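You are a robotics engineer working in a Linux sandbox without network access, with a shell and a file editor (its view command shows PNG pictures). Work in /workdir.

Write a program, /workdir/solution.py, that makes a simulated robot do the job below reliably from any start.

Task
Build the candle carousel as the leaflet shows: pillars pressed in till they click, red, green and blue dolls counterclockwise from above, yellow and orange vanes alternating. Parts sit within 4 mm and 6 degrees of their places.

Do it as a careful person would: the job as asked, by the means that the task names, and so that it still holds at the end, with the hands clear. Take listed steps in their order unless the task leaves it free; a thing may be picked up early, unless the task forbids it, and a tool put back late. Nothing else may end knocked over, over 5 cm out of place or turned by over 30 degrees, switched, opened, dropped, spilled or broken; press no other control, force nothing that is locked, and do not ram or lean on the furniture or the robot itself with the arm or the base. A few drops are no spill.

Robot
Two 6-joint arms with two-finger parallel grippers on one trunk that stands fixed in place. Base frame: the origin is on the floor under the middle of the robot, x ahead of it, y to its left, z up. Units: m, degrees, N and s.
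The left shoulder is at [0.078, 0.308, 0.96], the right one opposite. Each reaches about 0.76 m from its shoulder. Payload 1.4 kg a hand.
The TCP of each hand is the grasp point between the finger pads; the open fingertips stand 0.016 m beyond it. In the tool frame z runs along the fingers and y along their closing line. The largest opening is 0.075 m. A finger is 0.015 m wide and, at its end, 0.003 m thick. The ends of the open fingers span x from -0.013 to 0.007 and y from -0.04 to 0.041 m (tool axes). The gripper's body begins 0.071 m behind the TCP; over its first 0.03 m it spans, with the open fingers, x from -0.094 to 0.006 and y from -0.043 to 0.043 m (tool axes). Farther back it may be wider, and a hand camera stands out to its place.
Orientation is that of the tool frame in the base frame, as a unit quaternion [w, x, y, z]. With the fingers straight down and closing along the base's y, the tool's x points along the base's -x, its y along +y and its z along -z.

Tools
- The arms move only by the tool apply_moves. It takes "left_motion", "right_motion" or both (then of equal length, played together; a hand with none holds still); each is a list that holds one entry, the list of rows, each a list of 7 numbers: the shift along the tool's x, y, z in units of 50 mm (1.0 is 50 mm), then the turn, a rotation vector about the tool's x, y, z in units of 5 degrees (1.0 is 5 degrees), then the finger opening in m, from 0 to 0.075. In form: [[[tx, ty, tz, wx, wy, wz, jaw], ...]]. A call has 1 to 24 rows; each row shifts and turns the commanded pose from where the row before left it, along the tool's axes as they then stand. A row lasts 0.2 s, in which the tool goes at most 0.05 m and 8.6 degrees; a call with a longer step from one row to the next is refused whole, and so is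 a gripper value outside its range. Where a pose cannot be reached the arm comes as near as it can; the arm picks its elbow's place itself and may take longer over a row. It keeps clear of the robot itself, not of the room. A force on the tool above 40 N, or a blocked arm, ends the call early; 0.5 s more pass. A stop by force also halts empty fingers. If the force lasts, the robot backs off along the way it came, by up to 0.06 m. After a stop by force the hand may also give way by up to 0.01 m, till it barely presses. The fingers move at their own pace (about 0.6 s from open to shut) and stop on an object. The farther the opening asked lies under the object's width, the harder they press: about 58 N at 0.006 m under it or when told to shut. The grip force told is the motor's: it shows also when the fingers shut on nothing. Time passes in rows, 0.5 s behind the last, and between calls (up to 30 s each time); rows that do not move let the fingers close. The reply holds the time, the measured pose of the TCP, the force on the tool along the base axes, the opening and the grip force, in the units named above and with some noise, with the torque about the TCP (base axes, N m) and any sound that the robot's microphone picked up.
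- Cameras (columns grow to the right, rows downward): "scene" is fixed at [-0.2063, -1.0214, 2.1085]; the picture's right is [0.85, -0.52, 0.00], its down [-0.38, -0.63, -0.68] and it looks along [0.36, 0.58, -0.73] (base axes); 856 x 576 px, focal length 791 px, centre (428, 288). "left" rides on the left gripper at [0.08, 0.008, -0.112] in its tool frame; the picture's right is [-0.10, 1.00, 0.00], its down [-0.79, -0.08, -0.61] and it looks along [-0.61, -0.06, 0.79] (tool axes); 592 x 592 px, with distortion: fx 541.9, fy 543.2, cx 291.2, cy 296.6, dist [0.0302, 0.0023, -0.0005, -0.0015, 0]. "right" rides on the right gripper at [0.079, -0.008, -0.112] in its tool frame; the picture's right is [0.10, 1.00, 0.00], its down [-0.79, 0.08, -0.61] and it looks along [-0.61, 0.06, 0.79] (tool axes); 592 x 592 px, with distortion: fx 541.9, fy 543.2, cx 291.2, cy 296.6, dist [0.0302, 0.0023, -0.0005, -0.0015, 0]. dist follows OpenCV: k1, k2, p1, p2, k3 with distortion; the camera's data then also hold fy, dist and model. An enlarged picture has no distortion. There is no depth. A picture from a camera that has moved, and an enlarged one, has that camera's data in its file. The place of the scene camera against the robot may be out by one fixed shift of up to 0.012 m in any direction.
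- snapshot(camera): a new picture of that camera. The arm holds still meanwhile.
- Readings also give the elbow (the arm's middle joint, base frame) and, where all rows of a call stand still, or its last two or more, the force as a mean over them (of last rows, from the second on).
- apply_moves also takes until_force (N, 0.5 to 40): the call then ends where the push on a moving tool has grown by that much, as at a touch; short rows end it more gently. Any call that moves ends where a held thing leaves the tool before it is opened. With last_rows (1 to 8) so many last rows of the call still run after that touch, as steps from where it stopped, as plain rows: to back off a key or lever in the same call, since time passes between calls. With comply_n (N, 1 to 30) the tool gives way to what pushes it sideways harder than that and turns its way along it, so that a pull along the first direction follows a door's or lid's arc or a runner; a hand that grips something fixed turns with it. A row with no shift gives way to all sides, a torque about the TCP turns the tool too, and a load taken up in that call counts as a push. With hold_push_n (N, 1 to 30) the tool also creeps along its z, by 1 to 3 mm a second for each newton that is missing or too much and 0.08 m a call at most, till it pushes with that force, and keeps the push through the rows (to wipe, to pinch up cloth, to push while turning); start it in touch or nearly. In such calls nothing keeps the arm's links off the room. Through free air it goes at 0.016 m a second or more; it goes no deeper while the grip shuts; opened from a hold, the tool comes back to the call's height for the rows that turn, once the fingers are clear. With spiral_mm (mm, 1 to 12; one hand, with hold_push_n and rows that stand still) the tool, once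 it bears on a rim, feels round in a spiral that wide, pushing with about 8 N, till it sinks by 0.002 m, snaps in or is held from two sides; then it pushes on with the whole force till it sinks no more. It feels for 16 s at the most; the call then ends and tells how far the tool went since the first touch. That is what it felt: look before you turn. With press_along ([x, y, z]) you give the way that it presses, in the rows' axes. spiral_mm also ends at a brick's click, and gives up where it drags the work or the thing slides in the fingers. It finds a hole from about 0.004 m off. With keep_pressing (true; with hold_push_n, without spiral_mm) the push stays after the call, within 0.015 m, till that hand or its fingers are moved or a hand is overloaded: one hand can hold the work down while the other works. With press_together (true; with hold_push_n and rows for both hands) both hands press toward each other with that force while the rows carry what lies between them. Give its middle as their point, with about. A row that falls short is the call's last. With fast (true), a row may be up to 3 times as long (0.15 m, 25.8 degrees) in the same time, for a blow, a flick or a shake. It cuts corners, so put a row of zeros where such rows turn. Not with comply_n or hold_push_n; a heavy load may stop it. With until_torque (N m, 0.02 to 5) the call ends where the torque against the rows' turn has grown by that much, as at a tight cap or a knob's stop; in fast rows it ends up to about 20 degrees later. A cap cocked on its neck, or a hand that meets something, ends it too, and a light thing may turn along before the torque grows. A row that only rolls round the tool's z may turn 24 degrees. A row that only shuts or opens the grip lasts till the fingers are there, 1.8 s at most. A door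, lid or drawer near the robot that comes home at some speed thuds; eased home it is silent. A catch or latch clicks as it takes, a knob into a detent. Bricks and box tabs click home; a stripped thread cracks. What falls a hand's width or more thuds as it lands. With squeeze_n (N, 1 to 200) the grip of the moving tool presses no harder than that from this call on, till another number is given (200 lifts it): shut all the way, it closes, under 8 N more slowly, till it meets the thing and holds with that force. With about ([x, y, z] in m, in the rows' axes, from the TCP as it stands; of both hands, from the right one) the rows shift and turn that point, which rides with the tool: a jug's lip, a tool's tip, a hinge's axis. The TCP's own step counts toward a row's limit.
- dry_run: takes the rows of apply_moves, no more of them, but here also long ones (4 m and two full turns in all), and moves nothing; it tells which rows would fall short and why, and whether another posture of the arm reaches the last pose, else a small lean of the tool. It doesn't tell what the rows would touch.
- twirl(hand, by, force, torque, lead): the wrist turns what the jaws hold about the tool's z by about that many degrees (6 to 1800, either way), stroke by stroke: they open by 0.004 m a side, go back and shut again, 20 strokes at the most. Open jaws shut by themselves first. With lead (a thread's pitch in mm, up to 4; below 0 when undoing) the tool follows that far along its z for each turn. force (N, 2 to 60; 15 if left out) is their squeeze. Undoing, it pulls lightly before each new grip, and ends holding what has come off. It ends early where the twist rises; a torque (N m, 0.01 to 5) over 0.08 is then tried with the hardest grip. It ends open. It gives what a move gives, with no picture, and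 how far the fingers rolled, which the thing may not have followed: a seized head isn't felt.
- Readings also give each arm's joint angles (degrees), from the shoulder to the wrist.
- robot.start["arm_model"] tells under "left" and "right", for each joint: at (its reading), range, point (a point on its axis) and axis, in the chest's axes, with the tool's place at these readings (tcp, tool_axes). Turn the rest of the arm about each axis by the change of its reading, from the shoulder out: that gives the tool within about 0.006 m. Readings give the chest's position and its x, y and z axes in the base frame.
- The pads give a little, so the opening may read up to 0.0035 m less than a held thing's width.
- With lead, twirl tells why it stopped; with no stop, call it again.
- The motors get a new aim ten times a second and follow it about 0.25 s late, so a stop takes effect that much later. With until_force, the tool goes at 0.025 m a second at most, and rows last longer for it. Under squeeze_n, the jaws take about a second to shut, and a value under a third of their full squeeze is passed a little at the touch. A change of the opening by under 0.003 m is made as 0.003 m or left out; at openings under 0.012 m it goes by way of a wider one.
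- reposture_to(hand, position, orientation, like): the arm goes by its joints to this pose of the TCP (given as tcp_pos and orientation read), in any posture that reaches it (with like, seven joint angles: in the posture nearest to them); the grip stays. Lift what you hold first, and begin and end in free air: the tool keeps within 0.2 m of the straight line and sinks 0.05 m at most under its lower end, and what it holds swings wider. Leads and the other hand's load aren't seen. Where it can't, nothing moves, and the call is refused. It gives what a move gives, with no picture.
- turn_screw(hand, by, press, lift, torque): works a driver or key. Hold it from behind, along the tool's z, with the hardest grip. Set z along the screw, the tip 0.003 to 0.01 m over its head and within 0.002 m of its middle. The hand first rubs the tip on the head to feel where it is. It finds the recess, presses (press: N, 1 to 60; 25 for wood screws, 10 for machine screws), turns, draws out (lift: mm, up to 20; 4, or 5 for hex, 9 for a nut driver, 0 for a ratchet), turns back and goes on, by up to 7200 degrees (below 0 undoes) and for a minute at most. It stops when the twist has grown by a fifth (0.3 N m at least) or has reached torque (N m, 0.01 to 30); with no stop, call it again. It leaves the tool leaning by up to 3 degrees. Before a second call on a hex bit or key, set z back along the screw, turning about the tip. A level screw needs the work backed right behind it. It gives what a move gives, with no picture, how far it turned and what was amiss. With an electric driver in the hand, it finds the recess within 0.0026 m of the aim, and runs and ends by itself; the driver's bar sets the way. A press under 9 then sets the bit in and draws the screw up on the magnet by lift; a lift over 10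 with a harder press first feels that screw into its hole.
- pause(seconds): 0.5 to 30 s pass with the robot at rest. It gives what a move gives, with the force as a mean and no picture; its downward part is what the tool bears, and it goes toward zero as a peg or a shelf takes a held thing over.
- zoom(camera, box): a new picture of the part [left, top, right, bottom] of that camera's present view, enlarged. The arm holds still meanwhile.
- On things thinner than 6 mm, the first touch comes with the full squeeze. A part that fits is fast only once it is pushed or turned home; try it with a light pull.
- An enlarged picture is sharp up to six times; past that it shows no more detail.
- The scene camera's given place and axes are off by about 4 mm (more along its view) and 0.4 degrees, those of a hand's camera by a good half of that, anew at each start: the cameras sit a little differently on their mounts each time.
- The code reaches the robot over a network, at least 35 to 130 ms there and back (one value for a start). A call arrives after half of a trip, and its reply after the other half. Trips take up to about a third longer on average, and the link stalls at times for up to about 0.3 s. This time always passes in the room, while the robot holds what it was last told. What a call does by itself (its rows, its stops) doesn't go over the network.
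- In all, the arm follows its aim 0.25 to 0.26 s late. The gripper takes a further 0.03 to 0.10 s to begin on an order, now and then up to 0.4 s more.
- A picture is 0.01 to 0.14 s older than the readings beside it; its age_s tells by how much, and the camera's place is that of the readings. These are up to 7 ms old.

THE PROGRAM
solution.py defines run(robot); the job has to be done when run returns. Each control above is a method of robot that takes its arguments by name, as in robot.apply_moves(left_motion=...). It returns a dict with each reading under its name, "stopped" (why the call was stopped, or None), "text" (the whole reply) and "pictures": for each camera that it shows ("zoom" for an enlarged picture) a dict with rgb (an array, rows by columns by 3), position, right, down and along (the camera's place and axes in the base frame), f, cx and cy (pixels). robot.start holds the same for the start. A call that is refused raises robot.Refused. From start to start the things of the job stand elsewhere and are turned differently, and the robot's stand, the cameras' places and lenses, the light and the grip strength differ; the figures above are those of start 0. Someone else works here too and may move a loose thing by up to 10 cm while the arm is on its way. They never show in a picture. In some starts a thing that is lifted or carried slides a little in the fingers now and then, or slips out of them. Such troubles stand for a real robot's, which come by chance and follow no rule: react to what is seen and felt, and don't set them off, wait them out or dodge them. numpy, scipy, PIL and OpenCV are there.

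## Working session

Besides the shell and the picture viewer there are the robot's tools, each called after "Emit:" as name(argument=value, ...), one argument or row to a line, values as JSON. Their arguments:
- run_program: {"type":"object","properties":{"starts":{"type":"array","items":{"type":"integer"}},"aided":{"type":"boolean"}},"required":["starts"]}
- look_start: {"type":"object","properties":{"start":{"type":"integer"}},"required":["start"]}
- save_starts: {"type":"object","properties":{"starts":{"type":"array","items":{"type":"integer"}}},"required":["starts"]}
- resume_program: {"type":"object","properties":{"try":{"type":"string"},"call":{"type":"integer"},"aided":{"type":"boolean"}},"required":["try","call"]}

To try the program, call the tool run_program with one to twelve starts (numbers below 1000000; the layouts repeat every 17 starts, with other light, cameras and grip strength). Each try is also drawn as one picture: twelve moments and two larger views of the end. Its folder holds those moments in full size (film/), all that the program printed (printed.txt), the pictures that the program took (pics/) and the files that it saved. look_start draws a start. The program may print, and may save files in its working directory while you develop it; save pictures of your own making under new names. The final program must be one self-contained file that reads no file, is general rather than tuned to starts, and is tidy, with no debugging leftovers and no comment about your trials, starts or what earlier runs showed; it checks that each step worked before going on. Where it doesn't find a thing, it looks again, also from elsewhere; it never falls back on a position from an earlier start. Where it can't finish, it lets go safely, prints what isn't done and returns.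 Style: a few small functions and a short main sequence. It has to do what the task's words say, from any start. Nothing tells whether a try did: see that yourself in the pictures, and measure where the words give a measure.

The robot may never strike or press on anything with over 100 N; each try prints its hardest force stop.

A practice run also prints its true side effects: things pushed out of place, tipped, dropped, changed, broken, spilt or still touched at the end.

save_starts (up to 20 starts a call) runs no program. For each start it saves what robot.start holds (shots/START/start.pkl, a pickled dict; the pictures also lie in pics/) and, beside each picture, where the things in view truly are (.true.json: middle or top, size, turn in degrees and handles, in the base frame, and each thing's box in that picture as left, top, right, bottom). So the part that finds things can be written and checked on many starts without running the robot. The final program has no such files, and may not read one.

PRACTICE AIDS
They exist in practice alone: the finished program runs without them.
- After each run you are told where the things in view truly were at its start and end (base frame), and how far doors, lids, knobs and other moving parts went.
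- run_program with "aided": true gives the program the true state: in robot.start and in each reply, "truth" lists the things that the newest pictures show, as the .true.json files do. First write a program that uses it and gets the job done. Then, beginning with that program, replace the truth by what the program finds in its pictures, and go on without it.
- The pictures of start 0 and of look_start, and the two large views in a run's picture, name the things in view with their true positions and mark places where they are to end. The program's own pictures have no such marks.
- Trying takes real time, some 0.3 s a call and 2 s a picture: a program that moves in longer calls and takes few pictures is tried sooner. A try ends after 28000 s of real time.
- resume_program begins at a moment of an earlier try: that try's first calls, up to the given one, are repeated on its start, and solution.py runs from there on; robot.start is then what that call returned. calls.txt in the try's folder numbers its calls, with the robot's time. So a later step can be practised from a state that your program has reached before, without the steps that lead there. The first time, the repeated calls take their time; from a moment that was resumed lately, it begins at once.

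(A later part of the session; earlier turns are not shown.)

```bash
cd /workdir/src; wc -l *; cat d_arm.py
```

```text
  142 a_geom.py
   61 b_shapes.py
  337 c_world.py
  369 d_arm.py
  147 e_kit.py
  128 f_plan.py
  385 g_hand.py
  186 h_main.py
 1755 total
# ---------------------------------------------------------------- the arms

JOINTS = [0, 1, 3, 4, 5, 6]
SLACK = np.array([0.2, 0.3, 0.3, 0.3, 0.25, 0.25]) * DEG
FRICTION = np.array([0.3, 1.4, 1.2, 1.15, 1.0, 0.8]) * DEG
SWING = np.array([0.7, 1.1, 1.5, 1.8, 1.6, 1.4]) * DEG
SHOULDER = np.eye(6)[1]
STIFFNESS = np.array([80, 80, 80, 20, 10, 10])
ELBOW_LEAST = 24 * DEG
SPARE = np.array([4, 4, 10, 4, 4, 4]) * DEG  # how far plans keep from the joints' limits
OPEN = 0.075
GUARD = box(range(-160, 71, 23), range(-110, 111, 22), range(-260, 81, 34)) * MM  # the room that a hand wants to itself


class Failed(Exception):
    """A step did not work."""


def tool_pose(point, heading, tilt):
    """The tool at a point, its fingers leaning from straight down toward the heading."""
    return pose(point, UP * heading) @ pose(turn=[0, np.pi - tilt, 0])


def shifted(frame, shift):
    return pose(shift) @ frame


class Chain:
    """Kinematics of one arm, for many postures at once."""

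    def __init__(self, start, side):
        model, chest = start["arm_model"][side], np.array(start["chest position"])
        self.at, self.limits = np.radians(model["at"])[JOINTS], np.radians(model["range"])[JOINTS].T
        self.limits[0, 2] = ELBOW_LEAST
        self.points, self.axes = np.array(model["point"])[JOINTS] + chest, unit(np.array(model["axis"])[JOINTS])
        self.tool = pose(model["tcp"] + chest, rotvec(np.array(model["tool_axes"]).T))
        self.screws = np.zeros((6, 4, 4))
        self.screws[:, :3, :3] = np.cross(np.eye(3), self.axes[:, None])
        self.screws[:, :3, 3] = np.cross(self.points, self.axes)

    def forward(self, q):
        """The tool's pose and its Jacobian."""
        angles = (q - self.at)[..., None, None]
        links = np.eye(4) + np.sin(angles) * self.screws + (1 - np.cos(angles)) * (self.screws @ self.screws)
        for k in range(1, 6):
            links[..., k, :, :] = links[..., k - 1, :, :] @ links[..., k, :, :]
        frame = links[..., 5, :, :] @ self.tool
        axes = (links[..., :3, :3] @ self.axes[..., None])[..., 0]
        points = (links[..., :3, :3] @ self.points[..., None])[..., 0] + links[..., :3, 3]
        return frame, np.concatenate([np.cross(axes, frame[..., None, :3, 3] - points), axes], -1).swapaxes(-1, -2)

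    def within(self, q, spare=SPARE):
        """The nearest posture that leaves each joint some room."""
        return np.clip(q, self.limits[0] + spare, self.limits[1] - spare)

    def inverse(self, frames, near=None):
        """Joint angles for these poses, and whether each is reached."""
        q = np.broadcast_to(np.radians([0, 40, 80, 30, 90, 0]) if near is None else near, frames.shape[:-2] + (6,))
        for _ in range(30):
            now, jacobian = self.forward(q)
            error = np.concatenate([frames[..., :3, 3] - now[..., :3, 3],
                                    rotvec(frames[..., :3, :3] @ now[..., :3, :3].swapaxes(-1, -2))], -1)
            if np.abs(error).max() < 1e-6:
                break
            turned_over = jacobian.swapaxes(-1, -2)
            step = np.linalg.solve(turned_over @ jacobian + 1e-5 * np.eye(6), turned_over @ error[..., None])[..., 0]
            q = np.clip(q + step / np.maximum(1, np.abs(step).max(-1, keepdims=True) / 0.4), *self.limits)
        return q, np.abs(error).max(-1) < 1e-4


class Friction:
    """How far each motor's aim has to run ahead of its joint: a sag that wanders and a drag, learnt from the moves."""
    WANDER, SCATTER = np.array([0.02, 0.06, 0.13, 0.1, 0.04, 0.02]) * DEG, np.array([0.08, 0.15, 0.25, 0.25, 0.12, 0.12]) * DEG

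    def __init__(self):
        self.lag, self.doubt = np.c_[np.zeros(6), FRICTION], np.zeros((6, 2, 2))
        self.forget(20, 0.2)

    def forget(self, moves, share=0.0):
        self.doubt = self.doubt + np.c_[moves * self.WANDER ** 2, (share * FRICTION) ** 2][..., None] * np.eye(2)

    def lead(self, ways=0.0):
        return self.lag[:, 0] + self.lag[:, 1] * ways

    def learn(self, ways, leads):
        terms = np.c_[np.abs(ways), ways]
        shared = (self.doubt @ terms[..., None])[..., 0]
        gain = shared / ((shared * terms).sum(1) + self.SCATTER ** 2)[:, None]
        self.lag = self.lag + gain * (leads - self.lead(ways)).clip(-1.5 * DEG, 1.5 * DEG)[:, None]
        self.lag[:, 1] = self.lag[:, 1].clip(0.6 * FRICTION, 1.4 * FRICTION)
        self.doubt = self.doubt - gain[..., None] * shared[:, None]


class Offsets(Node):
    """Six joint errors."""

    def correct(self, step):
        self.local = self.local + step


class Arm(Offsets):
    """The true tool frame of one arm: the joint readings plus a lasting bias and a passing slack."""

    def __init__(self, world, robot, side):
        super().__init__(world, None, np.zeros(6), SLACK)
        self.bias = Offsets(world, None, np.zeros(6), np.full(6, 2.5 * DEG))
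        self.robot, self.side, self.chain = robot, side, Chain(robot.start, side)
        self.q, self.jaw, self.clicked = self.chain.at, OPEN, False
        self.held = self.source = None  # the part in the hand; the tool's pose as it was taken
        self.friction, self.sign = Friction(), 1 if side == "left" else -1
        self.fingers = [Thing(world, "finger", finger_shape(side), self) for side in (-1, 1)]
        self.read(robot.start)
        self.aim, self.commanded = self.q, self.chain.forward(self.q)[0]
        world.narrow(self.twists(self.place)[:3], 4 * MM)  # the fingertips lie near their reading, however they are turned
        picture = self.lens = robot.start["pictures"][side]
        self.mount = inv(self.commanded) @ self.camera_pose(picture)
        self.camera = Node(world, self, self.mount, spread(2, 2.5, 0.2, 0.2))
        grey = picture["rgb"][-80:].mean((0, 1))  # the gripper's body fills the picture's lower edge
        self.camera.gains = np.float32(grey.min() / grey / 255)
        self.parts = self.fingers + [Thing(world, "palm", PALM, self),
                                     Thing(world, "camera", camera_shape(self.mount), self.camera, inv(self.mount))]
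        for part in self.parts:
            part.found = True

    @property
    def true(self):
        return self.q + self.bias.local + self.local

    @property
    def frame(self):
        return self.chain.forward(self.true)[0]

    def twists(self, about):
        frame, jacobian = self.chain.forward(self.true)
        jacobian[:3] += np.cross(jacobian[3:].T, about - frame[:3, 3]).T
        out = np.zeros((6, len(self.world.cov)))
        out[:, self.terms] = out[:, self.bias.terms] = jacobian
        return out

    @staticmethod
    def camera_pose(picture):
        return pose(picture["position"], rotvec(np.c_[picture["right"], picture["down"], picture["along"]]))

    def shake(self, keep):
        """Forgets all but these shares of what is known about the slack."""
        self.local = self.local * keep
        self.world.cov[self.terms] *= keep[:, None]
        self.world.cov[:, self.terms] *= keep
        self.loosen(SLACK * np.sqrt(1 - keep ** 2))

    def moved_to(self, q):
        """Takes new joint readings; the slack is the less known the farther the joints went."""
        travel, self.q = np.abs(q - self.q), q
        self.shake(np.exp(-travel / (4 * DEG) - travel.max() / (30 * DEG)))
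        self.bias.loosen(np.full(6, 0.04 * DEG * np.sqrt(travel.max())))
        self.friction.forget(1 + travel.max() / (5 * DEG), 0.1 * np.sqrt(travel.max()))

    def read(self, reply):
        q = np.radians(reply[self.side + "_joint angles"])[JOINTS]
        frame, jacobian = self.chain.forward(q)
        miss = reply[self.side + "_tcp_pos"] - frame[:3, 3]
        self.moved_to(q + jacobian[:3].T @ np.linalg.solve(jacobian[:3] @ jacobian[:3].T + 0.01 * np.eye(3), miss))
        self.reply, self.gap = reply, reply[self.side + "_finger_gap"]
        self.clicked = self.clicked or any(sound in reply.get("text", "") for sound in ("click", "snap"))
        for finger, side in zip(self.fingers, (-1, 1)):
            finger.local = pose([0, side * self.gap / 2, 0])

    def view(self, point=None):
        """A new picture; with a point, an enlarged one of what lies within 8 cm of it."""
        if point is None:
            return View(self.robot.snapshot(camera=self.side)["pictures"][self.side], self.camera)
        x, y, depth = carry(inv(self.camera.frame), point)
        scale, size = self.lens["f"] / depth, len(self.lens["rgb"])
        half = int(np.clip(0.08 * scale, 50, size / 2))
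        x, y = np.clip([self.lens["cx"] + scale * x, self.lens["cy"] + scale * y], half, size - half).astype(int).tolist()
        return View(self.robot.zoom(camera=self.side, box=[x - half, y - half, x + half, y + half])["pictures"]["zoom"], self.camera)

    def send(self, aims, jaw=None, **options):
        """Gives the motors these joint aims, one a row, and then a new opening. Tells whether all ran without a stop."""
        rows, last, before = [], self.commanded, self.aim
        for aim in np.clip(aims, self.chain.limits[0] + 0.5 * DEG, self.chain.limits[1] - 0.5 * DEG):
            whole = inv(last) @ self.chain.forward(aim)[0]
            count = int(1 + max(np.linalg.norm(whole[:3, 3]) / 0.044, np.linalg.norm(rotvec(whole[:3, :3])) / (7.5 * DEG)))
            for q in np.linspace(before, aim, count + 1)[1:]:
                frame = self.chain.forward(q)[0]
                step, last = inv(last) @ frame, frame
                rows.append((q, frame, [*(step[:3, 3] / 0.05).tolist(), *(rotvec(step[:3, :3]) / (5 * DEG)).tolist(), self.jaw]))
            before = aim
        if jaw is not None:
            self.jaw = float(jaw)
            rows.append((before, last, [0] * 6 + [self.jaw]))
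        for k in range(0, len(rows), 24):
            reply = self.robot.apply_moves(**{self.side + "_motion": [[row for _, _, row in rows[k:k + 24]]]}, **options)
            self.aim, self.commanded, _ = rows[k:k + 24][-1]
            self.read(reply)
            if reply["stopped"] or "out of reach" in reply["text"]:
                self.start_afresh(not reply["stopped"])
                return False
        return True

    def start_afresh(self, tell=True):
        """Makes the measured pose the commanded one. After a stop the robot has done so itself."""
        self.aim, self.commanded = self.q, self.chain.forward(self.q)[0]
        if tell:
            position, orientation, like = (list(self.reply[self.side + key]) for key in ("_tcp_pos", "_orientation", "_joint angles"))
            self.read(self.robot.reposture_to(hand=self.side, position=position, orientation=orientation, like=like))

    def bear(self, force, q):
        """The extra aim with which the joints press straight down with this force."""
        return -force * self.chain.forward(q)[1][..., 2, :] / STIFFNESS

    def follow(self, postures, force=None):
        """Goes through these true postures, one a row, pressing down with a force. With none, it learns the friction."""
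        start, lead = self.q, self.friction.lead
        qs = np.r_[[start], np.array(postures) - (self.true - start)]
        ways = np.array(list(accumulate(np.diff(qs, axis=0), lambda way, step: np.where(np.abs(step) > 0.02 * DEG, np.sign(step), way),
                                        initial=np.zeros(6))))[1:]
        rows = np.minimum(np.arange(len(ways) + (3 if force else 2)), len(ways) - 1)
        rising = np.minimum(np.arange(1, len(rows) + 1) / 3, 1)[:, None]
        aims = (qs[1:] + lead(ways))[rows] + rising * self.bear(force or 0, qs[1:][rows])
        if not self.send([start + lead(0.7 * ways[0]), *aims]):
            return False
        ways = ways[-1]
        slid = (((qs[-1] - qs[-5:]) * ways).max(0) > 0.4 * DEG) | ((qs[-1] - self.q) * ways > 0.1 * DEG)
        log('      J', ((self.q - qs[-1]) / DEG * 100).round().astype(int), (ways * slid).astype(int), force, side=self.side, data=(self.q, self.aim, ways * slid, force, qs))
        if force is None and np.abs(self.q - qs[-1]).max() > 5 * DEG:
            self.start_afresh()
            return False
        if force is None:
            self.friction.learn(ways * slid, self.aim - self.q)
        return True

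    def posture(self, frames, spare=SPARE):
        """True joint angles for true tool poses, and whether each can be reached with some room to spare."""
        q, reached = self.chain.inverse(frames)
        read = q - self.bias.local
        return q, reached & (self.chain.within(read, spare) == read).all(-1)

    def glide(self, *frames, step=0.005, force=None):
        """Goes straight through tool poses that lie close together."""
        postures, place = [self.true], self.place
        for frame in frames:
            goal, reached = self.chain.inverse(frame, postures[-1])
            if not reached:
                raise Failed("a pose is out of reach")
            length = max(np.linalg.norm(frame[:3, 3] - place), np.abs(goal - postures[-1]).max() * 0.1, 1e-6)
            postures += list(np.linspace(postures[-1], goal, int(np.ceil(length / step)) + 1)[1:])
            place = frame[:3, 3]
        return self.follow(postures[1:], force)

    def nudge(self, turns):
        """Turns joints by less than they would slip from rest: they swing back and come anew, always from one side."""
        back = np.minimum(turns - SWING, 0) * (turns != 0)
        self.follow([self.true + back + (turns - back) * share for share in (0, 0, 0.35, 0.7, 1)])

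    def set_jaw(self, opening, **options):
        """Eases off any push, and then moves the fingers."""
        self.send([self.q + self.friction.lead()] * 3, opening, **options)


# ---------------------------------------------------------------- keeping clear

def obstacles(arm, but=()):
    """Points on all other things, each where it was last known to be."""
    return np.vstack([carry(thing.frame, thing.shape.skin) for thing in arm.world.things
                      if not thing.hangs_on(arm) and thing not in but])


def hand_shapes(arm, opening=None):
    """The shapes that ride on the tool, each with its pose there."""
    shapes = [(thing.shape, inv(arm.frame) @ thing.frame) for thing in arm.world.things
              if thing.hangs_on(arm) and thing not in arm.fingers]
    return shapes + [(finger.shape, finger.local if opening is None else pose([0, side * opening / 2, 0]))
                     for finger, side in zip(arm.fingers, (-1, 1))]


def clearance(arm, postures, points, shapes, far=0.05, floor=TABLE):
    """For each posture, the least distance of the hand, its load and the wrist from these points and the table."""
    out = np.full(len(postures), far)
    for group, qs in ((shapes, postures), ([(WRIST, np.eye(4))], postures * [1, 1, 1, 1, 1, 0])):
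        hulls = [(carry(local, corners), planes @ inv(local)) for shape, local in group for corners, planes in shape.hulls]
        every = np.vstack([corners for corners, _ in hulls])
        bounds = [(corners.min(0), corners.max(0)) for corners, _ in hulls]
        for k, frame in enumerate(arm.chain.forward(qs)[0]):
            placed = carry(frame, every)
            out[k] = min(out[k], placed[:, 2].min() - floor)
            near = carry(inv(frame), inside(points, placed.min(0) - out[k], placed.max(0) + out[k]))
            for (low, high), (_, planes) in zip(bounds, hulls):
                close = inside(near, low - max(out[k], 0), high + max(out[k], 0))
                if len(close):
                    out[k] = min(out[k], np.maximum(depth_outside(planes, close), np.maximum(low - close, close - high).max(1)).min())
    return out


def inside(points, low, high):
    for axis in (2, 1, 0):
        points = points[(points[:, axis] > low[axis]) & (points[:, axis] < high[axis])]
    return points


def leg(arm, start, end, points, shapes, least):
    """The rows of a straight move of the joints, the shorter the less room there is; None if it is blocked."""
    ends = arm.chain.forward(np.array([start, end]))[0][:, :3, 3]
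    length = max(np.linalg.norm(ends[1] - ends[0]), 0.25 * np.abs(end - start).max(), 1e-4)
    done, rows = 0.0, []
    while done < 1:
        posture = start + done * (end - start)
        room = clearance(arm, posture[None], points, shapes)[0]
        if room < least(posture):
            return None
        done = min(1.0, done + np.clip(0.7 * room, 0.004, 0.035) / length)
        rows.append(start + done * (end - start))
    return rows


def route(arm, start, goal, points, shapes):
    """Rows from one posture to another that keep clear of the points: out, across and in. None if there are none."""
    ends, random = arm.chain.forward(np.array([start, goal]))[0], np.random.default_rng()
    room = np.minimum(clearance(arm, np.array([start, goal]), points, shapes), 0.008) - 1.5 * MM

    def least(posture):
        away = np.linalg.norm(ends[:, :3, 3] - arm.chain.forward(posture)[0][:3, 3], axis=1)
        return min(0.015, (room + 0.12 * np.maximum(away - 0.06, 0)).min())

    def branches(ways, attempt):
        """More ways out: first up from the end; then on from where the known ones lead, by the shoulder or at random."""
        stems = ways[-16:] if attempt == 1 else [ways[k] for k in random.integers(len(ways), size=16)]
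        vias = np.array([stem[-1] for stem in stems])
        frames = arm.chain.forward(vias)[0]
        if attempt == 0:
            back = unit(frames[0, :3, 0] * [1, 1, 0])
            frames[:, :3, 3] += [(UP + out * back) * up * random.uniform(0.9, 1.1)
                                 for up in (0.04, 0.09, 0.15, 0.22) for out in (-0.3, 0, 0.4, 0.8)]
        else:
            frames[:, :3, 3] += random.normal(0.03 * UP, 0.04, (len(stems), 3))
            frames = frames @ [pose(turn=random.normal(0, 10 * DEG, 3)) for _ in stems]
        vias = vias - SHOULDER * 14 * DEG if attempt == 1 else arm.chain.inverse(frames)[0]
        vias = arm.chain.within(vias - arm.bias.local) + arm.bias.local
        legs = [leg(arm, stem[-1], via, points, shapes, least) for stem, via in zip(stems, vias)]
        return [stem + rows for stem, rows in zip(stems, legs) if rows]

    outs, ins, tried, best = [[start]], [[goal]], set(), None
    for attempt in range(12):
        outs, ins = outs + branches(outs, attempt), ins + branches(ins, attempt)
        pairs = sorted((len(first + last) + np.abs(first[-1] - last[-1]).max() * 0.25 / 0.035, a, b)
                       for a, first in enumerate(outs) for b, last in enumerate(ins) if (a, b) not in tried)
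        for length, a, b in pairs[:170]:
            tried.add((a, b))
            middle = not (best and length >= 0.85 * len(best)) and leg(arm, outs[a][-1], ins[b][-1], points, shapes, least)
            if middle:
                rows = outs[a][1:] + middle + ins[b][-2::-1]
                best = min(best or rows, rows, key=len)
        if best:
            return best


def travel(arm, frame, jaw=None):
    """Takes the tool to a pose along a free way; the fingers take a new opening once they are there."""
    goal, reached = arm.chain.inverse(frame)
    points, shapes, guard = obstacles(arm), hand_shapes(arm, None if arm.held else arm.jaw), carry(arm.other.frame, GUARD)
    if clearance(arm, np.array([arm.true, goal]), guard, shapes, floor=0).min() > 0.015:
        points = np.vstack([points, guard])
    rows = reached and route(arm, arm.true, goal, points, shapes)
    if not rows:
        raise Failed("no free way for the %s arm" % arm.side)
    if not arm.follow(rows[:-1] + [(rows[-1] + ([arm.true] + rows)[-2]) / 2, rows[-1]]):
        raise Failed("the %s arm was stopped on its way" % arm.side)
    if jaw not in (None, arm.jaw):
        arm.set_jaw(jaw)
```

```bash
cd /workdir/src; cat g_hand.py
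```

```text
# ---------------------------------------------------------------- handling

def refit(view, thing, least):
    """Fits a thing that is not quite as expected, allowing it and the hand that holds it ever more to have shifted."""
    tries = []
    for wider in (0, 3, 8):
        before = view.world.save()
        thing.loosen(thing.drift * wider)
        if isinstance(thing.parent, Arm):
            thing.parent.loosen(SLACK * wider / 4)
        tries.append(((view.fit(thing, least) or 0) - 0.01 * wider, view.world.save()))
        view.world.restore(before)
    share, state = max(tries, key=lambda entry: entry[0])
    if share > least:
        view.world.restore(state)
    return share > least


def look(arm, *wanted, close=None, least=0.42):
    """Takes a picture, and with the other hand one of a point from close, and fits what they show. The wanted things
    may have shifted; each must be seen. Gives the first picture."""
    if arm.held and arm.gap < grip_of(arm.held).width - 6 * MM:
        raise Failed("the %s slipped out of the fingers" % arm.held.name)
    for thing in arm.world.things:
        thing.shake(1 if thing in wanted or thing is wanted[0].root() else 0.1)
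    views, unseen = [], set(wanted)
    for eye, point, others in [(arm, None, None), (arm.other, close, wanted[0].root().family())][:1 + (close is not None)]:
        eye.shake(np.full(6, 0.85))
        view = eye.view(point)
        views.append(view)
        shares = track(view, wanted, others)
        for thing in wanted:
            plain = view.outline(thing)[3].sum() > 60 and (others or thing is arm.held)
            if shares[thing] >= 0.5 or plain and refit(view, thing, 0.45):
                unseen.discard(thing)
    for thing in filter(unseen.__contains__, wanted):
        if not any([refit(view, thing, 0.3 if thing is arm.held else least) for view in views]):
            miss(views[0], thing)
    for thing in [thing for thing in wanted if thing.spun]:
        views[0].spin(thing, thing.spun)
        for view in views:
            thing.loosen(thing.drift + spread(0, yaw=1))
            view.fit(thing)
    return views[0]


def miss(view, thing):
    """Deals with a thing that is not where it was: it or its carrier may have been moved a little, or be lost."""
    root = thing.root()
    if root is not thing and refit(view, root, 0.55):
        root = thing
    elif root.parent is None and seek(view, root, root.place) and refit(view, thing, 0.42):
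        return
    if not isinstance(root.parent, Arm):
        root.lose()
    raise Failed("the %s is not where it should be" % thing.name)


def park(arm, point=None):
    """Takes an idle hand out of the way, to where its camera looks at this point of the carousel."""
    crowded = point is not None and arm.sign * point[1] > 0.05 and point[2] < TABLE + 0.05
    eye = np.array([0.21, 0.46, 1.0] if crowded else [0.24, 0.38, 1.07]) * [1, arm.sign, 1]
    way = (WORK_SPOT if point is None else point) - eye
    frame = tool_pose(0 * UP, np.arctan2(way[1], way[0]), np.arctan2(np.hypot(*way[:2]), -way[2]) - 23 * DEG)
    off = np.linalg.norm(arm.camera.place - eye)
    if arm.held:
        travel(arm, lookout(arm, 0.42, arm.sign * 0.3))
    elif off > 0.13 or point is not None and (off > 0.05 or frame[:3, 2] @ arm.frame[:3, 2] < np.cos(5 * DEG)):
        travel(arm, shifted(frame, eye - carry(frame, arm.mount[:3, 3])), OPEN)


def reach(arm, part, grip, hold):
    """Brings the open hand round a part, looking on the way. If it ends too far off, it draws back and comes anew,
    aiming against the miss."""
    def station(back):
        return shifted(part.frame @ hold @ spot(0, 0, -back), against)

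    park(arm.other)
    arm.jaw, against = grip.opening, np.zeros(3)
    travel(arm, station(60))
    near_enough, expected = np.clip((grip.opening - grip.width) / 4, 1.5 * MM, 3 * MM), part.place
    look(arm, part)
    for count, backs in enumerate([(40, 26), (12,)] + [(0,)] * 5):
        if np.linalg.norm(part.place - expected) > 0.02:
            raise Failed("the %s has moved" % part.name)
        if count > 2:
            arm.glide(station(15), step=0.003)
        arm.glide(*map(station, backs), step=0.003 + backs[-1] * 1e-4)
        look(arm, part, least=0.33)
        log('   miss', (inv(part.frame @ hold) @ arm.frame)[:3, 3] / MM, rotvec((inv(station(0)) @ arm.frame)[:3, :3]) / DEG, 'z %.1f' % ((arm.place[2] - (part.frame @ hold)[2, 3]) / MM))
        off, leeway = arm.place - (part.frame @ hold)[:3, 3], max(1, count / 3.3)
        if np.linalg.norm(off) < near_enough * leeway and abs(off[2]) < 1.6 * MM * leeway:
            return
        if count >= 2:
            against -= 0.35 * off.clip(-4 * MM, 4 * MM)
    raise Failed("the fingers do not get round the " + part.name)


def grab(arm, part, grip):
    """Shuts the fingers on a part."""
    arm.set_jaw(0, squeeze_n=grip.squeeze)
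    log('   gap %.1f' % (arm.gap / MM))
    if not -4 * MM < arm.gap - grip.width < 2.5 * MM:
        arm.set_jaw(grip.opening)
        raise Failed("the fingers missed the " + part.name)


def rock_out(arm, height):
    """Lifts with a rocking wrist, so that a tenon does not jam in its slot."""
    rows = np.arange(int(height / (0.55 * MM)))
    postures = np.linspace(arm.true, arm.chain.inverse(shifted(arm.frame, UP * height), arm.true)[0], len(rows))
    postures[:, 4] += 0.9 * DEG * np.sin(rows * np.pi / 4)
    arm.follow(postures[1:], 0)


def take(arm, part, hold):
    """Grips a part; from then on it rides with the tool."""
    grip = grip_of(part)
    part.tried.append(part.frame @ hold)
    reach(arm, part, grip, hold)
    local, keyed = inv(arm.frame) @ part.frame, len(grip.holds) < 3
    grab(arm, part, grip)
    local[1, 3] = 0
    arm.source, arm.held, arm.clicked, part.lay = arm.frame, part, False, (part.parent, part.local, part.drift)
    part.settle(arm, local, spread(0.3, 0.3, 0.4, 0.4 * keyed))
    part.loosen(3.3 * part.drift)


def lift(arm, part):
    """Lifts a part clear of where it was taken. If that was a slot, what has the slot has to stay behind."""
    grip, carrier = grip_of(part), part.lay[0]
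    slotted = carrier is not None and carrier.shape in (RACK, HUB)
    if slotted:
        rock_out(arm, grip.depth + 0.002)
    else:
        arm.glide(shifted(arm.source, UP * (grip.depth + 0.002)), step=0.003, force=0)
    arm.glide(shifted(arm.source, UP * (grip.depth + HOVER)), force=0)
    arm.friction.forget(5)
    view = look(arm, part)
    if slotted and not refit(view, carrier, 0.52) and put_back(arm):
        raise Failed("the %s came along with the %s" % (carrier.name, part.name))


def put_back(arm, margin=6 * MM):
    """Lowers the held part to where it was taken. Lets go if it gets there, else lifts it again; tells which."""
    part, above = arm.held, arm.frame
    arm.glide(arm.source, step=0.003, force=2)
    if arm.place[2] > arm.source[2, 3] + margin:
        arm.glide(above, force=0)
        return False
    part.settle(*part.lay)
    part.root().loosen(4 * part.root().drift)
    let_go(arm, grip_of(part))
    return True


def let_go(arm, grip):
    """Opens the hand and draws it back or, where the arm is too stretched for that, up."""
    arm.held = None
    arm.set_jaw(grip.opening)
    try:
        arm.glide(arm.frame @ spot(0, 0, -15), arm.frame @ BACK, step=0.006)
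    except Failed:
        dip(arm, -5 * DEG)


def drag(arm, thing, way, force=0):
    """Takes a thing that the hand holds or touches through these frames, without lifting it."""
    local, movable, gap = inv(thing.frame) @ arm.frame, thing.parent is None, arm.gap
    if arm.glide(*(frame @ local for frame in way), step=0.008, force=force) and arm.gap > gap - 2 * MM:
        behind = np.clip(arm.chain.inverse(way[-1] @ local, arm.true)[0] - arm.true, -2.5 * DEG, 2.5 * DEG)
        arm.follow([arm.true + behind * share for share in (1, 1.4, 1.8)], force)
    moved = inv(thing.frame) @ arm.frame @ inv(local)
    thing.correct(np.r_[moved[:2, 3] * movable, 0, 0, 0, yaw_of(moved)])
    thing.loosen(spread(10 * movable, yaw=6))
    thing.spun = 40 * (thing.shape is BASE or thing.shape is TURNTABLE and len(thing.family()) == 1)


def stroke(kit, thing, grip, goal):
    """Slides or turns a thing toward this frame, as far as one hold allows. A grip with no squeeze only pushes."""
    arm, hold, way = choose_stroke(kit, thing, grip, way_of(thing, goal))
    thing.tried.append(thing.frame @ hold)
    reach(arm, thing, grip, hold)
    if grip.squeeze:
        grab(arm, thing, grip)
    thing.tried.clear()
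    drag(arm, thing, way, 4 * (thing is kit.base))
    let_go(arm, grip)
    look(arm, thing)


def steer(kit, thing, grip, goal):
    """Slides or turns a thing, stroke by stroke, to about this frame."""
    for _ in range(7):
        off = inv(thing.frame) @ way_of(thing, goal)[-1]
        log('  left to go', off[:3, 3] / MM, yaw_of(off) / DEG)
        if np.linalg.norm(off[:3, 3]) < 0.013 and abs(yaw_of(off)) < 7 * DEG:
            return
        stroke(kit, thing, grip, goal)
    raise Failed("the %s does not go where it is wanted" % thing.name)


# ---------------------------------------------------------------- putting in

class Seat:
    """The place of a part on its owner. With no period (degrees) the part may face any way. It has to be lined up to
    within the slack (mm) where it meets the rim, and then lies within the play. With a guide, the rim is the shoulder
    of that shaft, which lies by the free way (mm) below its tip."""

    def __init__(self, owner, local, period=None, slack=0.5, play=spread(0.5, 0.3, 0.5, 0.3), guide=None, free=0, clicks=False):
        self.owner, self.local, self.period, self.play, self.guide = owner, local, period and period * DEG, play, guide
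        self.slack, self.free, self.clicks = slack * MM, free * MM, clicks
        self.turns = np.array([spot(0, 0, 0, yaw) for yaw in range(0, 360, period or 12)])

    @property
    def frame(self):
        return self.owner.frame @ self.local

    def facing(self, frame):
        """The seat, turned by whole periods (or freely) so that it faces most like this frame."""
        turn = yaw_of(inv(self.frame) @ frame)
        return self.frame @ pose(turn=UP * (turn - wrap(turn, self.period) if self.period else turn))

    def height(self, part):
        return (inv(self.frame) @ part.frame)[2, 3]

    def rim(self, part):
        return grip_of(part).depth - self.free

    def mouth(self, part):
        """The frame of the part as it meets the rim."""
        frame = shifted(self.facing(part.frame), UP * self.rim(part))
        if self.guide:
            frame[:2, 3] = carry(self.guide.frame, UP * SHAFT_TOP * MM)[:2]
        return frame

    def look(self, arm, part):
        look(arm, self.guide or self.owner, part, close=self.mouth(part)[:3, 3])

    def holds(self, part):
        """Whether the part sits well here."""
        off = inv(self.facing(part.frame)) @ part.frame
        log('   sits', off[:3, 3] / MM, rotvec(off[:3, :3]) / DEG)
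        return np.linalg.norm(off[:3, 3]) < 3.2 * MM and np.linalg.norm(rotvec(off[:3, :3])) < 5 * DEG


def landing(arm, part, goal):
    """The turns of the shoulder and the two wrist bends that land the foot of a held part as at the goal frame, and
    by how much it lands aside if either bend is left out."""
    foot, turns = UP * part.shape.points[:, 2].min(), np.zeros(6)
    for _ in range(3):
        frame, jacobian = arm.chain.forward(arm.true + turns)
        point = carry(frame @ part.local, foot)
        lever = jacobian[:3] + np.cross(jacobian[3:].T, point - frame[:3, 3]).T
        turns[[1, 3, 4]] += np.linalg.solve(lever[:, [1, 3, 4]], carry(goal, foot) - point)
    return turns, np.linalg.norm(lever - np.outer(lever[:, 1], lever[2] / lever[2, 1]), axis=0) * np.abs(turns)


def dip(arm, turn, force=None):
    """Lowers or raises the tool by the shoulder alone: the other joints stay stuck, so the way is known exactly."""
    arm.follow([arm.true + SHOULDER * part for part in np.linspace(0, turn, 2 + int(abs(turn) / (0.35 * DEG)))[1:]], force)


def line_up(arm, part, seat, aside):
    """Brings a held part close over its seat, so that a dip of the shoulder lands it there. Gives that dip."""
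    for count in range(22):
        seat.look(arm, part)
        goal = shifted(seat.mouth(part), aside)
        if np.linalg.norm((goal[:3, 3] - part.place)[:2]) > 0.025:
            raise Failed("the seat of the %s has moved" % part.name)
        turns, misses = landing(arm, part, goal)
        posture = arm.chain.inverse(goal @ inv(part.local), arm.true)[0]
        crooked = np.linalg.norm(rotvec((inv(goal) @ arm.chain.forward(arm.true + turns)[0] @ part.local)[:3, :3]))
        over = part.place[2] - goal[2, 3] - seat.free
        log('   hover', (inv(goal) @ part.frame)[:3, 3] / MM, 'crooked %.1f' % (crooked / DEG), 'turns', np.round(turns / DEG, 2).tolist(), misses[3:5] / MM)
        if crooked > (1 if seat.free else 1.5) * DEG or over > 14 * MM:
            arm.nudge(posture - arm.true - SHOULDER * (seat.free + 7 * MM) / -arm.chain.forward(posture)[1][2, 1])
        elif misses.max() < seat.slack * (1 + count / 15):
            break
        elif over < 2 * MM:
            dip(arm, -0.8 * DEG)
        else:
            arm.nudge(turns * (misses > 0.7 * seat.slack))
    return turns[1]


def wriggle(arm, goal, force):
    """Presses toward a tool pose while the wrist goes round in small circles."""
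    centre = arm.chain.inverse(goal, arm.true)[0] - (arm.true - arm.q) + arm.friction.lead(SHOULDER) + arm.bear(force, arm.q)
    angles = np.arange(13) * np.pi / 3
    size = (1.6 + 0.9 * np.sin(angles / 4)) * DEG
    circle = np.outer(size * np.cos(angles), np.eye(6)[3]) + np.outer(size * np.sin(angles), np.eye(6)[4])
    arm.send([*(centre + circle), centre, centre])


def ease_in(arm, part, seat, aside):
    """Lowers a held part into its seat. Tells whether it got there."""
    dip(arm, line_up(arm, part, seat, aside) + 1.3 * DEG, 0)
    log('   dipped', (inv(seat.frame) @ part.frame)[:3, 3] / MM)
    for attempt in range(4):
        seat.look(arm, part)
        log('   seen', (inv(seat.frame) @ part.frame)[:3, 3] / MM, rotvec((inv(seat.facing(part.frame)) @ part.frame)[:3, :3]) / DEG)
        if seat.height(part) < (5 if seat.clicks else 1.8) * MM:
            return True
        if seat.height(part) > seat.rim(part) - 1 * MM or attempt == 3:
            return False
        goal = seat.facing(part.frame) @ inv(part.local)
        if attempt:
            wriggle(arm, goal, 3)
        else:
            arm.glide(goal, step=0.003, force=3)


def press_home(arm, part):
    for force in (12, 20, 27, 33, 33):
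        if not arm.clicked:
            arm.follow([arm.true], force)
            log('   pressed', force, arm.clicked, part.place / MM)
    if not arm.clicked:
        raise Failed("the %s did not click" % part.name)


def next_aim(seat, misses):
    """Where the opening most likely lies from where it seems to be, after the part has met the rim at these places."""
    scale, places = 1.7 * seat.slack, box(np.arange(-15, 16) / 5, np.arange(-15, 16) / 5, [0])
    odds = np.exp(-0.5 * (places ** 2).sum(1))
    for place in misses:
        odds *= 1 - 0.8 * np.exp(-((places - place / scale) ** 2).sum(1))
    return scale * places[odds.argmax()]


def put_in(arm, part, seat):
    """Carries a held part to its seat and puts it in. After a miss it lifts the part and aims a little differently."""
    if seat.holds(part):
        return
    grip, holds, misses = grip_of(part), seat.turns @ inv(part.local), []
    choice = best_of(ease(arm, part, seat.frame, grip, holds, BRUSHING - MM))
    if choice is None:
        raise Failed("the seat of the %s is out of reach" % part.name)
    park(arm.other, seat.mouth(part)[:3, 3])
    travel(arm, shifted(seat.frame @ holds[choice], UP * (grip.depth + HOVER)))
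    part.loosen(3 * part.drift)
    for _ in range(12):
        if ease_in(arm, part, seat, next_aim(seat, misses)):
            return press_home(arm, part) if seat.clicks else None
        misses.append((part.place - seat.mouth(part)[:3, 3]) * [1, 1, 0])
        dip(arm, (grip.depth + 0.007 - seat.height(part)) / arm.chain.forward(arm.q)[1][2, 1])
    raise Failed("the %s did not go in" % part.name)


def leave(arm, part, seat):
    """Lets go of a part in its seat and checks how it sits."""
    part.hang(seat.owner, inv(seat.owner.frame) @ seat.facing(part.frame), seat.play * 2)
    part.drift, part.spun = seat.play, {TURNTABLE: 60, HUB: 30}.get(part.shape, 0)
    let_go(arm, grip_of(part))
    seat.look(arm, part)
    if not seat.holds(part):
        raise Failed("the %s does not sit well" % part.name)
    part.built_in, part.rest = True, seat.local


def fetch(kit, parts, seat):
    """Takes one of these like parts for the seat, first of all one that was left there unchecked; if that one sits
    well, it is not lifted. Gives the arm and the part."""
    for arm in kit.arms:
        if arm.held in parts:
            return arm, arm.held
    parts = [part for part in parts if not part.built_in]
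    parts = [part for part in parts if part.parent is seat.owner] or parts
    grasp = choose_grasp(kit, parts, seat) or choose_grasp(kit, parts, seat, BRUSHING)
    if grasp is None:
        raise Failed("no grasp for the " + parts[0].name)
    arm, part, hold = grasp
    take(arm, part, hold)
    if not seat.holds(part):
        lift(arm, part)
    return arm, part


def install(kit, parts, seat):
    arm, part = fetch(kit, parts, seat)
    put_in(arm, part, seat)
    leave(arm, part, seat)
```

```bash
cd /workdir/src; cat h_main.py; cat f_plan.py
```

```text
# ---------------------------------------------------------------- the leaflet's steps

def bearing(seat):
    """In which direction a seat lies from its owner's middle."""
    return np.arctan2(*(seat.frame[:3, 3] - seat.owner.place)[1::-1])


def renumber(thing, period, yaw):
    """Counts the like seats of a round thing from the one that lies nearest to this direction (degrees)."""
    off = yaw_of(thing.frame) - yaw * DEG
    thing.correct(np.r_[np.zeros(5), wrap(off, period * DEG) - off])


def begin(kit):
    for arm in kit.arms:
        arm.glide(lookout(arm, *arm.place[:2]), step=0.03)
    survey(kit)
    for rank, index in enumerate(kit.tints.argsort()):
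        kit.vanes[index].name = "orange vane" if rank < 3 else "yellow vane"
    log('NOTE tints', kit.tints.round())


def place_base(kit):
    """Sets the base where the hands reach all its pockets: near the front edge, one pillar behind the other."""
    renumber(kit.base, 180, 0)
    kit.base.spun = 40
    frames = [shifted(pose(WORK_SPOT), [0, y * MM, 0]) for y in range(-20, 41, 5)]
    steer(kit, kit.base, GRIPS["base"], roomiest(kit, kit.base, frames, pose(WORK_SPOT)))


def fit_turntable(kit):
    install(kit, [kit.turntable], Seat(kit.base, spot(0, 0, BASE_TOP + 0.3), slack=0.7, play=spread(0.7, 0.2, 0.3, 2)))


def fit_doll(kit):
    """Red, green and blue have their seats counterclockwise; the turntable is turned to bring each within reach."""
    doll = handiest(kit, [doll for doll in kit.dolls if not doll.built_in])
    angle = 120 * kit.dolls.index(doll)
    if kit.turntable.family() == [kit.turntable]:
        renumber(kit.turntable, 120, 145 - angle)
    seat = Seat(kit.turntable, spot(0, 0, 0, angle) @ spot(DOLL_SPAN, 0, DISC_TOP - 5))
    beyond = wrap(bearing(seat) - 150 * DEG)
    if abs(beyond) > 70 * DEG:
        steer(kit, kit.turntable, GRIPS["turntable"], kit.turntable.frame @ pose(turn=UP * (np.sign(beyond) * 45 * DEG - beyond)))
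    install(kit, [doll], seat)


def fit_pillar(kit, side):
    install(kit, kit.pillars, Seat(kit.base, spot(side * PILLAR_SPAN, 0, BASE_TOP), slack=0.7, clicks=True))


def fit_light(kit, angle):
    install(kit, kit.lights, Seat(kit.base, spot(0, 0, 0, angle) @ spot(LIGHT_SPAN, 0, BASE_TOP - 5), slack=0.35))


def fit_far_light(kit):
    """Only the left hand reaches the far left pocket, so the right one passes it a tea light by way of the near one."""
    if not kit.left.held and not any(light.parent is kit.base for light in kit.lights):
        fit_light(kit, 135)
    for light in kit.lights:
        light.built_in = False
    fit_light(kit, 45)


def fit_bridge(kit):
    """Where no hand can take the bridge across its middle, the fingers first rake it nearer and askew."""
    bridge, seat = kit.bridge, Seat(kit.base, spot(0, 0, BASE_TOP + PILLAR_TOP - 0.6), 180, 0.4, guide=kit.turntable, free=15.4)
    for _ in range(4):
        if bridge.parent or bridge.place[0] < 0.52 or choose_grasp(kit, [bridge], seat):
            break
        renumber(bridge, 180, -90)
        nearer = min(bridge.place[0] / MM - 40, 580)
        frames = [spot(nearer - x, y, TABLE / MM, yaw) for x in (0, 20) for y in range(250, 311, 20) for yaw in (-68, -112)]
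        stroke(kit, bridge, BRIDGE_HOOK, roomiest(kit, bridge, frames, bridge.frame))
    install(kit, [bridge], seat)


def fit_hub(kit):
    install(kit, [kit.hub], Seat(kit.turntable, spot(0, 0, SHAFT_TOP), play=spread(0.7, 0.4, 0.8, 1.5)))
    for thing in [kit.turntable] + kit.dolls:
        thing.found = False  # from now on they turn along unseen
    renumber(kit.hub, 60, 45)


def fit_vane(kit, number):
    """Puts a vane into the slot that faces the right hand's way, and by it turns the next slot there."""
    seat = Seat(kit.hub, spot(0, 0, 0, 60 * number) @ spot(SLOT_SPAN, 0, HUB_TOP), 360, 0.25)
    handles = [vane.local @ GRIPS["vane"].sites[0] for vane in kit.vanes if vane.built_in]
    if not handles:
        renumber(kit.hub, 60, 45)
    elif abs(wrap(bearing(seat) - 45 * DEG)) > 35 * DEG:
        steer(kit, kit.hub, Grip(7.5, 12.9, 6, 0, 25, handles), kit.hub.frame @ pose(turn=UP * wrap(55 * DEG - bearing(seat))))
    arm, vane = fetch(kit, [vane for vane in kit.vanes if vane.name.startswith(("yellow", "orange")[number % 2])], seat)
    put_in(arm, vane, seat)
    if number < 5:
        with suppress(Failed):  # then the next step turns the hub
            drag(arm, kit.hub, way_of(kit.hub, kit.hub.frame @ pose(turn=-UP * bearing(seat)))[1:])
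    leave(arm, vane, seat)
    vane.rest = seat.local @ pose([0.3 * MM, 0, 0.6 * MM], [0, 2.3 * DEG, 0])  # the blade's weight tips it within its play


def check_parts(kit):
    parts = [kit.turntable, kit.bridge, kit.hub] + kit.dolls + kit.pillars + kit.lights + kit.vanes
    astray = [part.name for part in parts if part.root() is not kit.base]
    if astray:
        raise Failed("off the carousel again: " + ", ".join(astray))


STEPS = [("finding the parts", begin), ("the base", place_base), ("the turntable", fit_turntable),
         ("doll 1", fit_doll), ("doll 2", fit_doll), ("doll 3", fit_doll),
         ("the near pillar", fit_pillar, -1), ("the far pillar", fit_pillar, 1), ("tea light 1", fit_far_light),
         ("tea light 2", fit_light, 315), ("tea light 3", fit_light, 135), ("tea light 4", fit_light, 225),
         ("the bridge", fit_bridge), ("the hub", fit_hub), *(("vane %d" % (k + 1), fit_vane, k) for k in range(6)),
         ("the last check", check_parts)]


# ---------------------------------------------------------------- when things go wrong

def withdraw(arm):
    """Takes a hand straight out of a tight place, and then out of the way."""
    if arm.held and arm.gap < grip_of(arm.held).width - 6 * MM:
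        arm.held.lose()
        arm.held = None
    if not arm.held and arm.jaw == 0:
        arm.set_jaw(arm.gap + 0.006)
    if clearance(arm, arm.true[None], obstacles(arm), hand_shapes(arm))[0] < 4 * MM:
        out = shifted(arm.frame, UP * (grip_of(arm.held).depth + 0.005)) if arm.held else arm.frame @ BACK
        if arm.posture(out)[1]:
            arm.glide(out, force=0)
    park(arm)


def give_up_part(arm, margin=6 * MM):
    """Sets what a hand holds back where it was taken."""
    if arm.held:
        travel(arm, shifted(arm.source, UP * (grip_of(arm.held).depth + HOVER)))
        put_back(arm, margin)


def recover(kit, afresh):
    """After a step has failed: frees the hands, and looks for whatever is no longer where it was."""
    for arm in kit.arms:
        arm.bias.loosen(SLACK)
        withdraw(arm)
        if afresh and arm.held:
            give_up_part(arm)
            park(arm)
    if kit.missing():
        survey(kit)
    pocket_free = not all(light.parent for light in kit.lights)
    if kit.turntable.built_in and pocket_free and np.linalg.norm(kit.base.place - WORK_SPOT) > 0.055:
        place_base(kit)


def persist(kit, name, step, *details, tries=8):
    """Does a step, and after a failure does it again. Tells whether it worked."""
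    for attempt in range(tries):
        try:
            if attempt:
                recover(kit, afresh=attempt % 3 == 0)
            step(kit, *details)
            return True
        except (Failed, kit.left.robot.Refused, ValueError) as trouble:
            log('TROUBLE', type(trouble).__name__, trouble)
            print("Trouble with %s: %s." % (name, trouble))
    return False


def clear_hands(kit):
    """Sets down what a hand still holds, and takes both hands away from the work."""
    for arm in kit.arms:
        for margin in (6 * MM, 6 * MM, 0.03):
            give_up_part(arm, margin)
        withdraw(arm)


def run(robot):
    kit, steps = Kit(robot), list(STEPS)
    while steps and persist(kit, *steps[0]):
        steps.pop(0)
    undone = [name for name, *_ in steps]
    if not persist(kit, "clearing the hands", clear_hands, tries=3):
        undone.append("clearing the hands")
    print("Not done: %s." % ", ".join(undone) if undone else "The carousel is built.")


# ---------------------------------------------------------------- choosing grasps

ROUND = [spot(0, 0, 0, yaw) for yaw in range(0, 360, 12)]
TILTS = np.arange(8, 53, 4) * DEG
BACK = spot(0, 0, -45)
HOVER = 0.017
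CLEAR, BRUSHING = 1.5 * MM, -1.5 * MM  # the room that the hand is to have, and the least that will do


class Grip:
    """How a kind of part is held: the fingertips' height over its origin, its width there, how much wider the jaws
    open, how deep it goes into its seat (all in mm), the squeeze (N), and the places and headings for the hand."""

    def __init__(self, tips, width, play, depth, squeeze, sites=ROUND):
        self.tips, self.width, self.opening, self.depth = tips * MM, width * MM, (width + play) * MM, depth * MM
        self.squeeze, self.sites = squeeze, sites
        upright = [tool_pose(UP * (tips + 6.1 * np.sin(tilt) + 6 * np.cos(tilt)) * MM, 0, tilt) @ spot(0, 0, -10) for tilt in TILTS]
        self.holds = np.array(sites)[:, None] @ np.array(upright)  # the tool's poses in the part's frame, by site and tilt


POCKET_WALLS = [spot(0, 0, 0, yaw) @ spot(0, side * 113.8, 0) for yaw in range(45, 360, 90) for side in (-1, 1)]
GRIPS = {"base": Grip(15.2, 8.2, 16, 0, 200, POCKET_WALLS), "turntable": Grip(108, 9.2, 24, 14, 40),
         "doll": Grip(9, 26, 18, 5, 20), "pillar": Grip(78, 17, 20, 13, 200), "tea light": Grip(7, 38, 14, 5, 30),
         "bridge": Grip(3, 26, 22, 43, 40, [spot(0, 0, 0), spot(0, 0, 0, 180)]),
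         "hub": Grip(21, 17.7, 22, 15.4, 30), "vane": Grip(7.5, 12.9, 6, 15, 25, [spot(3, 0, 0)])}
BRIDGE_HOOK = Grip(4, 0, 60, 0, 0, [spot(0, side * 31, 0, side * 90) for side in (-1, 1)])


def grip_of(part):
    return next(grip for name, grip in GRIPS.items() if part.name.endswith(name))


def ease(arm, part, frame, grip, holds, least=CLEAR):
    """How good each hold is for taking or leaving a part that stands at this frame: the room round the hand in mm,
    less a toll on awkward postures. Below 0 it is of no use."""
    tools = frame @ holds
    flat = tools.reshape(-1, 4, 4)
    stations = np.array([flat, shifted(flat, UP * (grip.depth + HOVER)), flat @ BACK])
    postures, reached = arm.posture(stations, 2 * DEG if part is arm.held else SPARE)
    points = obstacles(arm, [part] + arm.other.parts)
    points = points[points[:, 2] > frame[2, 3] + grip.tips - 0.5 * MM]
    shapes = [shape for shape in hand_shapes(arm, grip.opening) if shape[0] is not part.shape]
    room = np.where(reached.all(0), 0.012, -1.0)
    for station in postures:
        left = room > least
        room[left] = np.minimum(room[left], clearance(arm, station[left], points, shapes, 0.012, 0))
    _, _, elbow, _, side, roll = np.degrees(postures[1]).T
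    toll = ((side - 90) / 50) ** 2 + (roll / 80) ** 2 + (np.maximum(62 - elbow, 0) / 12) ** 2 + (lean_of(flat) / DEG / 60 - 3) ** 2
    return np.where(room > least, (room - least + MM) / MM / (1 + toll / 3), -1).reshape(tools.shape[:-2])


def novelty(part, holds):
    """From 0 to 1: a hold counts less where one like it was tried."""
    unlike = [np.linalg.norm((part.frame @ holds - tool)[..., :3, :3], axis=(-2, -1)) for tool in part.tried]
    return np.prod([1 - 0.6 * np.exp(-4 * far ** 2) for far in unlike], axis=0)


def appeal(arm, part, holds):
    """From 0 to 1: a hold counts less where the hand's camera cannot see the part, or where it is not new."""
    tools, points = part.frame @ holds, obstacles(arm, [part])
    eyes, tips = (tools @ arm.mount)[..., None, :3, 3], tools[..., None, :3, 3]
    sight = eyes + np.linspace(0, 0.85, 20)[:, None] * (tips - eyes)
    room = cKDTree(points[points[:, 2] > tips[..., 2].min()]).query(sight, distance_upper_bound=0.02)[0].min(-1)
    return np.clip((room - 0.003) / 0.01, 0.2, 1) * novelty(part, holds)


def best_of(scores):
    """The index of the best score; None if all are of no use."""
    return np.unravel_index(scores.argmax(), scores.shape) if scores.max() > 0 else None


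def choose_grasp(kit, parts, seat, least=CLEAR):
    """The arm, part and hold that serve best both for taking one of these parts and for leaving it in the seat."""
    grip, scores = grip_of(parts[0]), []
    for arm in kit.arms:
        leaving = ease(arm, parts[0], seat.frame, grip, seat.turns[:, None] @ grip.holds[0], least).max(0)
        taking = np.array([ease(arm, part, part.frame, grip, grip.holds, least) for part in parts])
        both = np.where((taking > 0) & (leaving > 0), 2 / (1 / np.abs(taking) + 1 / np.abs(leaving)), -1)
        scores.append(both * [appeal(arm, part, grip.holds) for part in parts])
    choice = best_of(np.array(scores))
    log('  plan', choice, np.max(scores))
    return choice and (kit.arms[choice[0]], parts[choice[1]], grip.holds[choice[2:]])


def handiest(kit, parts):
    """Of these parts, the one that is off the table already, or else the one that is easiest to take at a slant."""
    grip = grip_of(parts[0])
    holds = grip.holds[:, TILTS > 42 * DEG]
    return max(parts, key=lambda part: (part.parent is not None, max(
        (ease(arm, part, part.frame, grip, holds) * appeal(arm, part, holds)).max() for arm in kit.arms)))


def way_of(thing, goal):
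    """A thing's frames as it goes to the goal: over the table or, in a seat, round its axis."""
    shift, turn = (goal[:3, 3] - thing.place) * [1, 1, 0] * (thing.parent is None), wrap(yaw_of(goal) - yaw_of(thing.frame))
    count = int(2 + abs(turn) / (15 * DEG) + np.linalg.norm(shift) / 0.03)
    return [shifted(thing.frame, shift * share) @ pose(turn=UP * turn * share) for share in np.linspace(0, 1, count)]


def choose_stroke(kit, thing, grip, way):
    """The free arm and the hold that bring a thing far along a way, and that much of the way. A hold that travels far
    itself is best: it leads the thing, and need not twist it."""
    start, local, sites, new = thing.frame, thing.local, np.array(grip.sites), novelty(thing, grip.holds)
    scores, best = np.array([np.full(grip.holds.shape[:2], -1 if arm.held else np.inf) for arm in kit.arms]), (0, None)
    for done, frame in enumerate(way):
        thing.local = local @ inv(start) @ frame
        for arm, score in zip(kit.arms, scores):
            if score.max() > 0:
                score[score > 0] = np.minimum(score[score > 0], ease(arm, thing, frame, grip, grip.holds[score > 0]))
        travelled = np.linalg.norm(((frame - start) @ sites)[:, :3, 3], axis=1) + done * 0.005
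        worth = np.sign(scores) * np.sqrt(np.abs(scores)) * travelled[:, None] * new
        if worth.max() > best[0]:
            side, *choice = best_of(worth)
            best = worth.max(), (kit.arms[side], grip.holds[tuple(choice)], way[1:done + 1])
            log('  stroke', done, len(way) - 1, side, choice, scores[(side, *choice)])
    thing.local = local
    if not best[1]:
        raise Failed("the %s cannot be moved on" % thing.name)
    return best[1]


def roomiest(kit, thing, frames, wanted):
    """Of these frames for a thing on the table, the one with the most room round it; else the nearest to the wanted."""
    others = cKDTree(obstacles(kit.left, thing.family() + kit.right.parts))
    return max(frames, key=lambda frame: min(others.query(carry(frame, thing.shape.points))[0].min(), 0.022)
               - 0.2 * np.linalg.norm(frame[:3, 3] - wanted[:3, 3]) - 0.02 * abs(yaw_of(inv(wanted) @ frame)))
```

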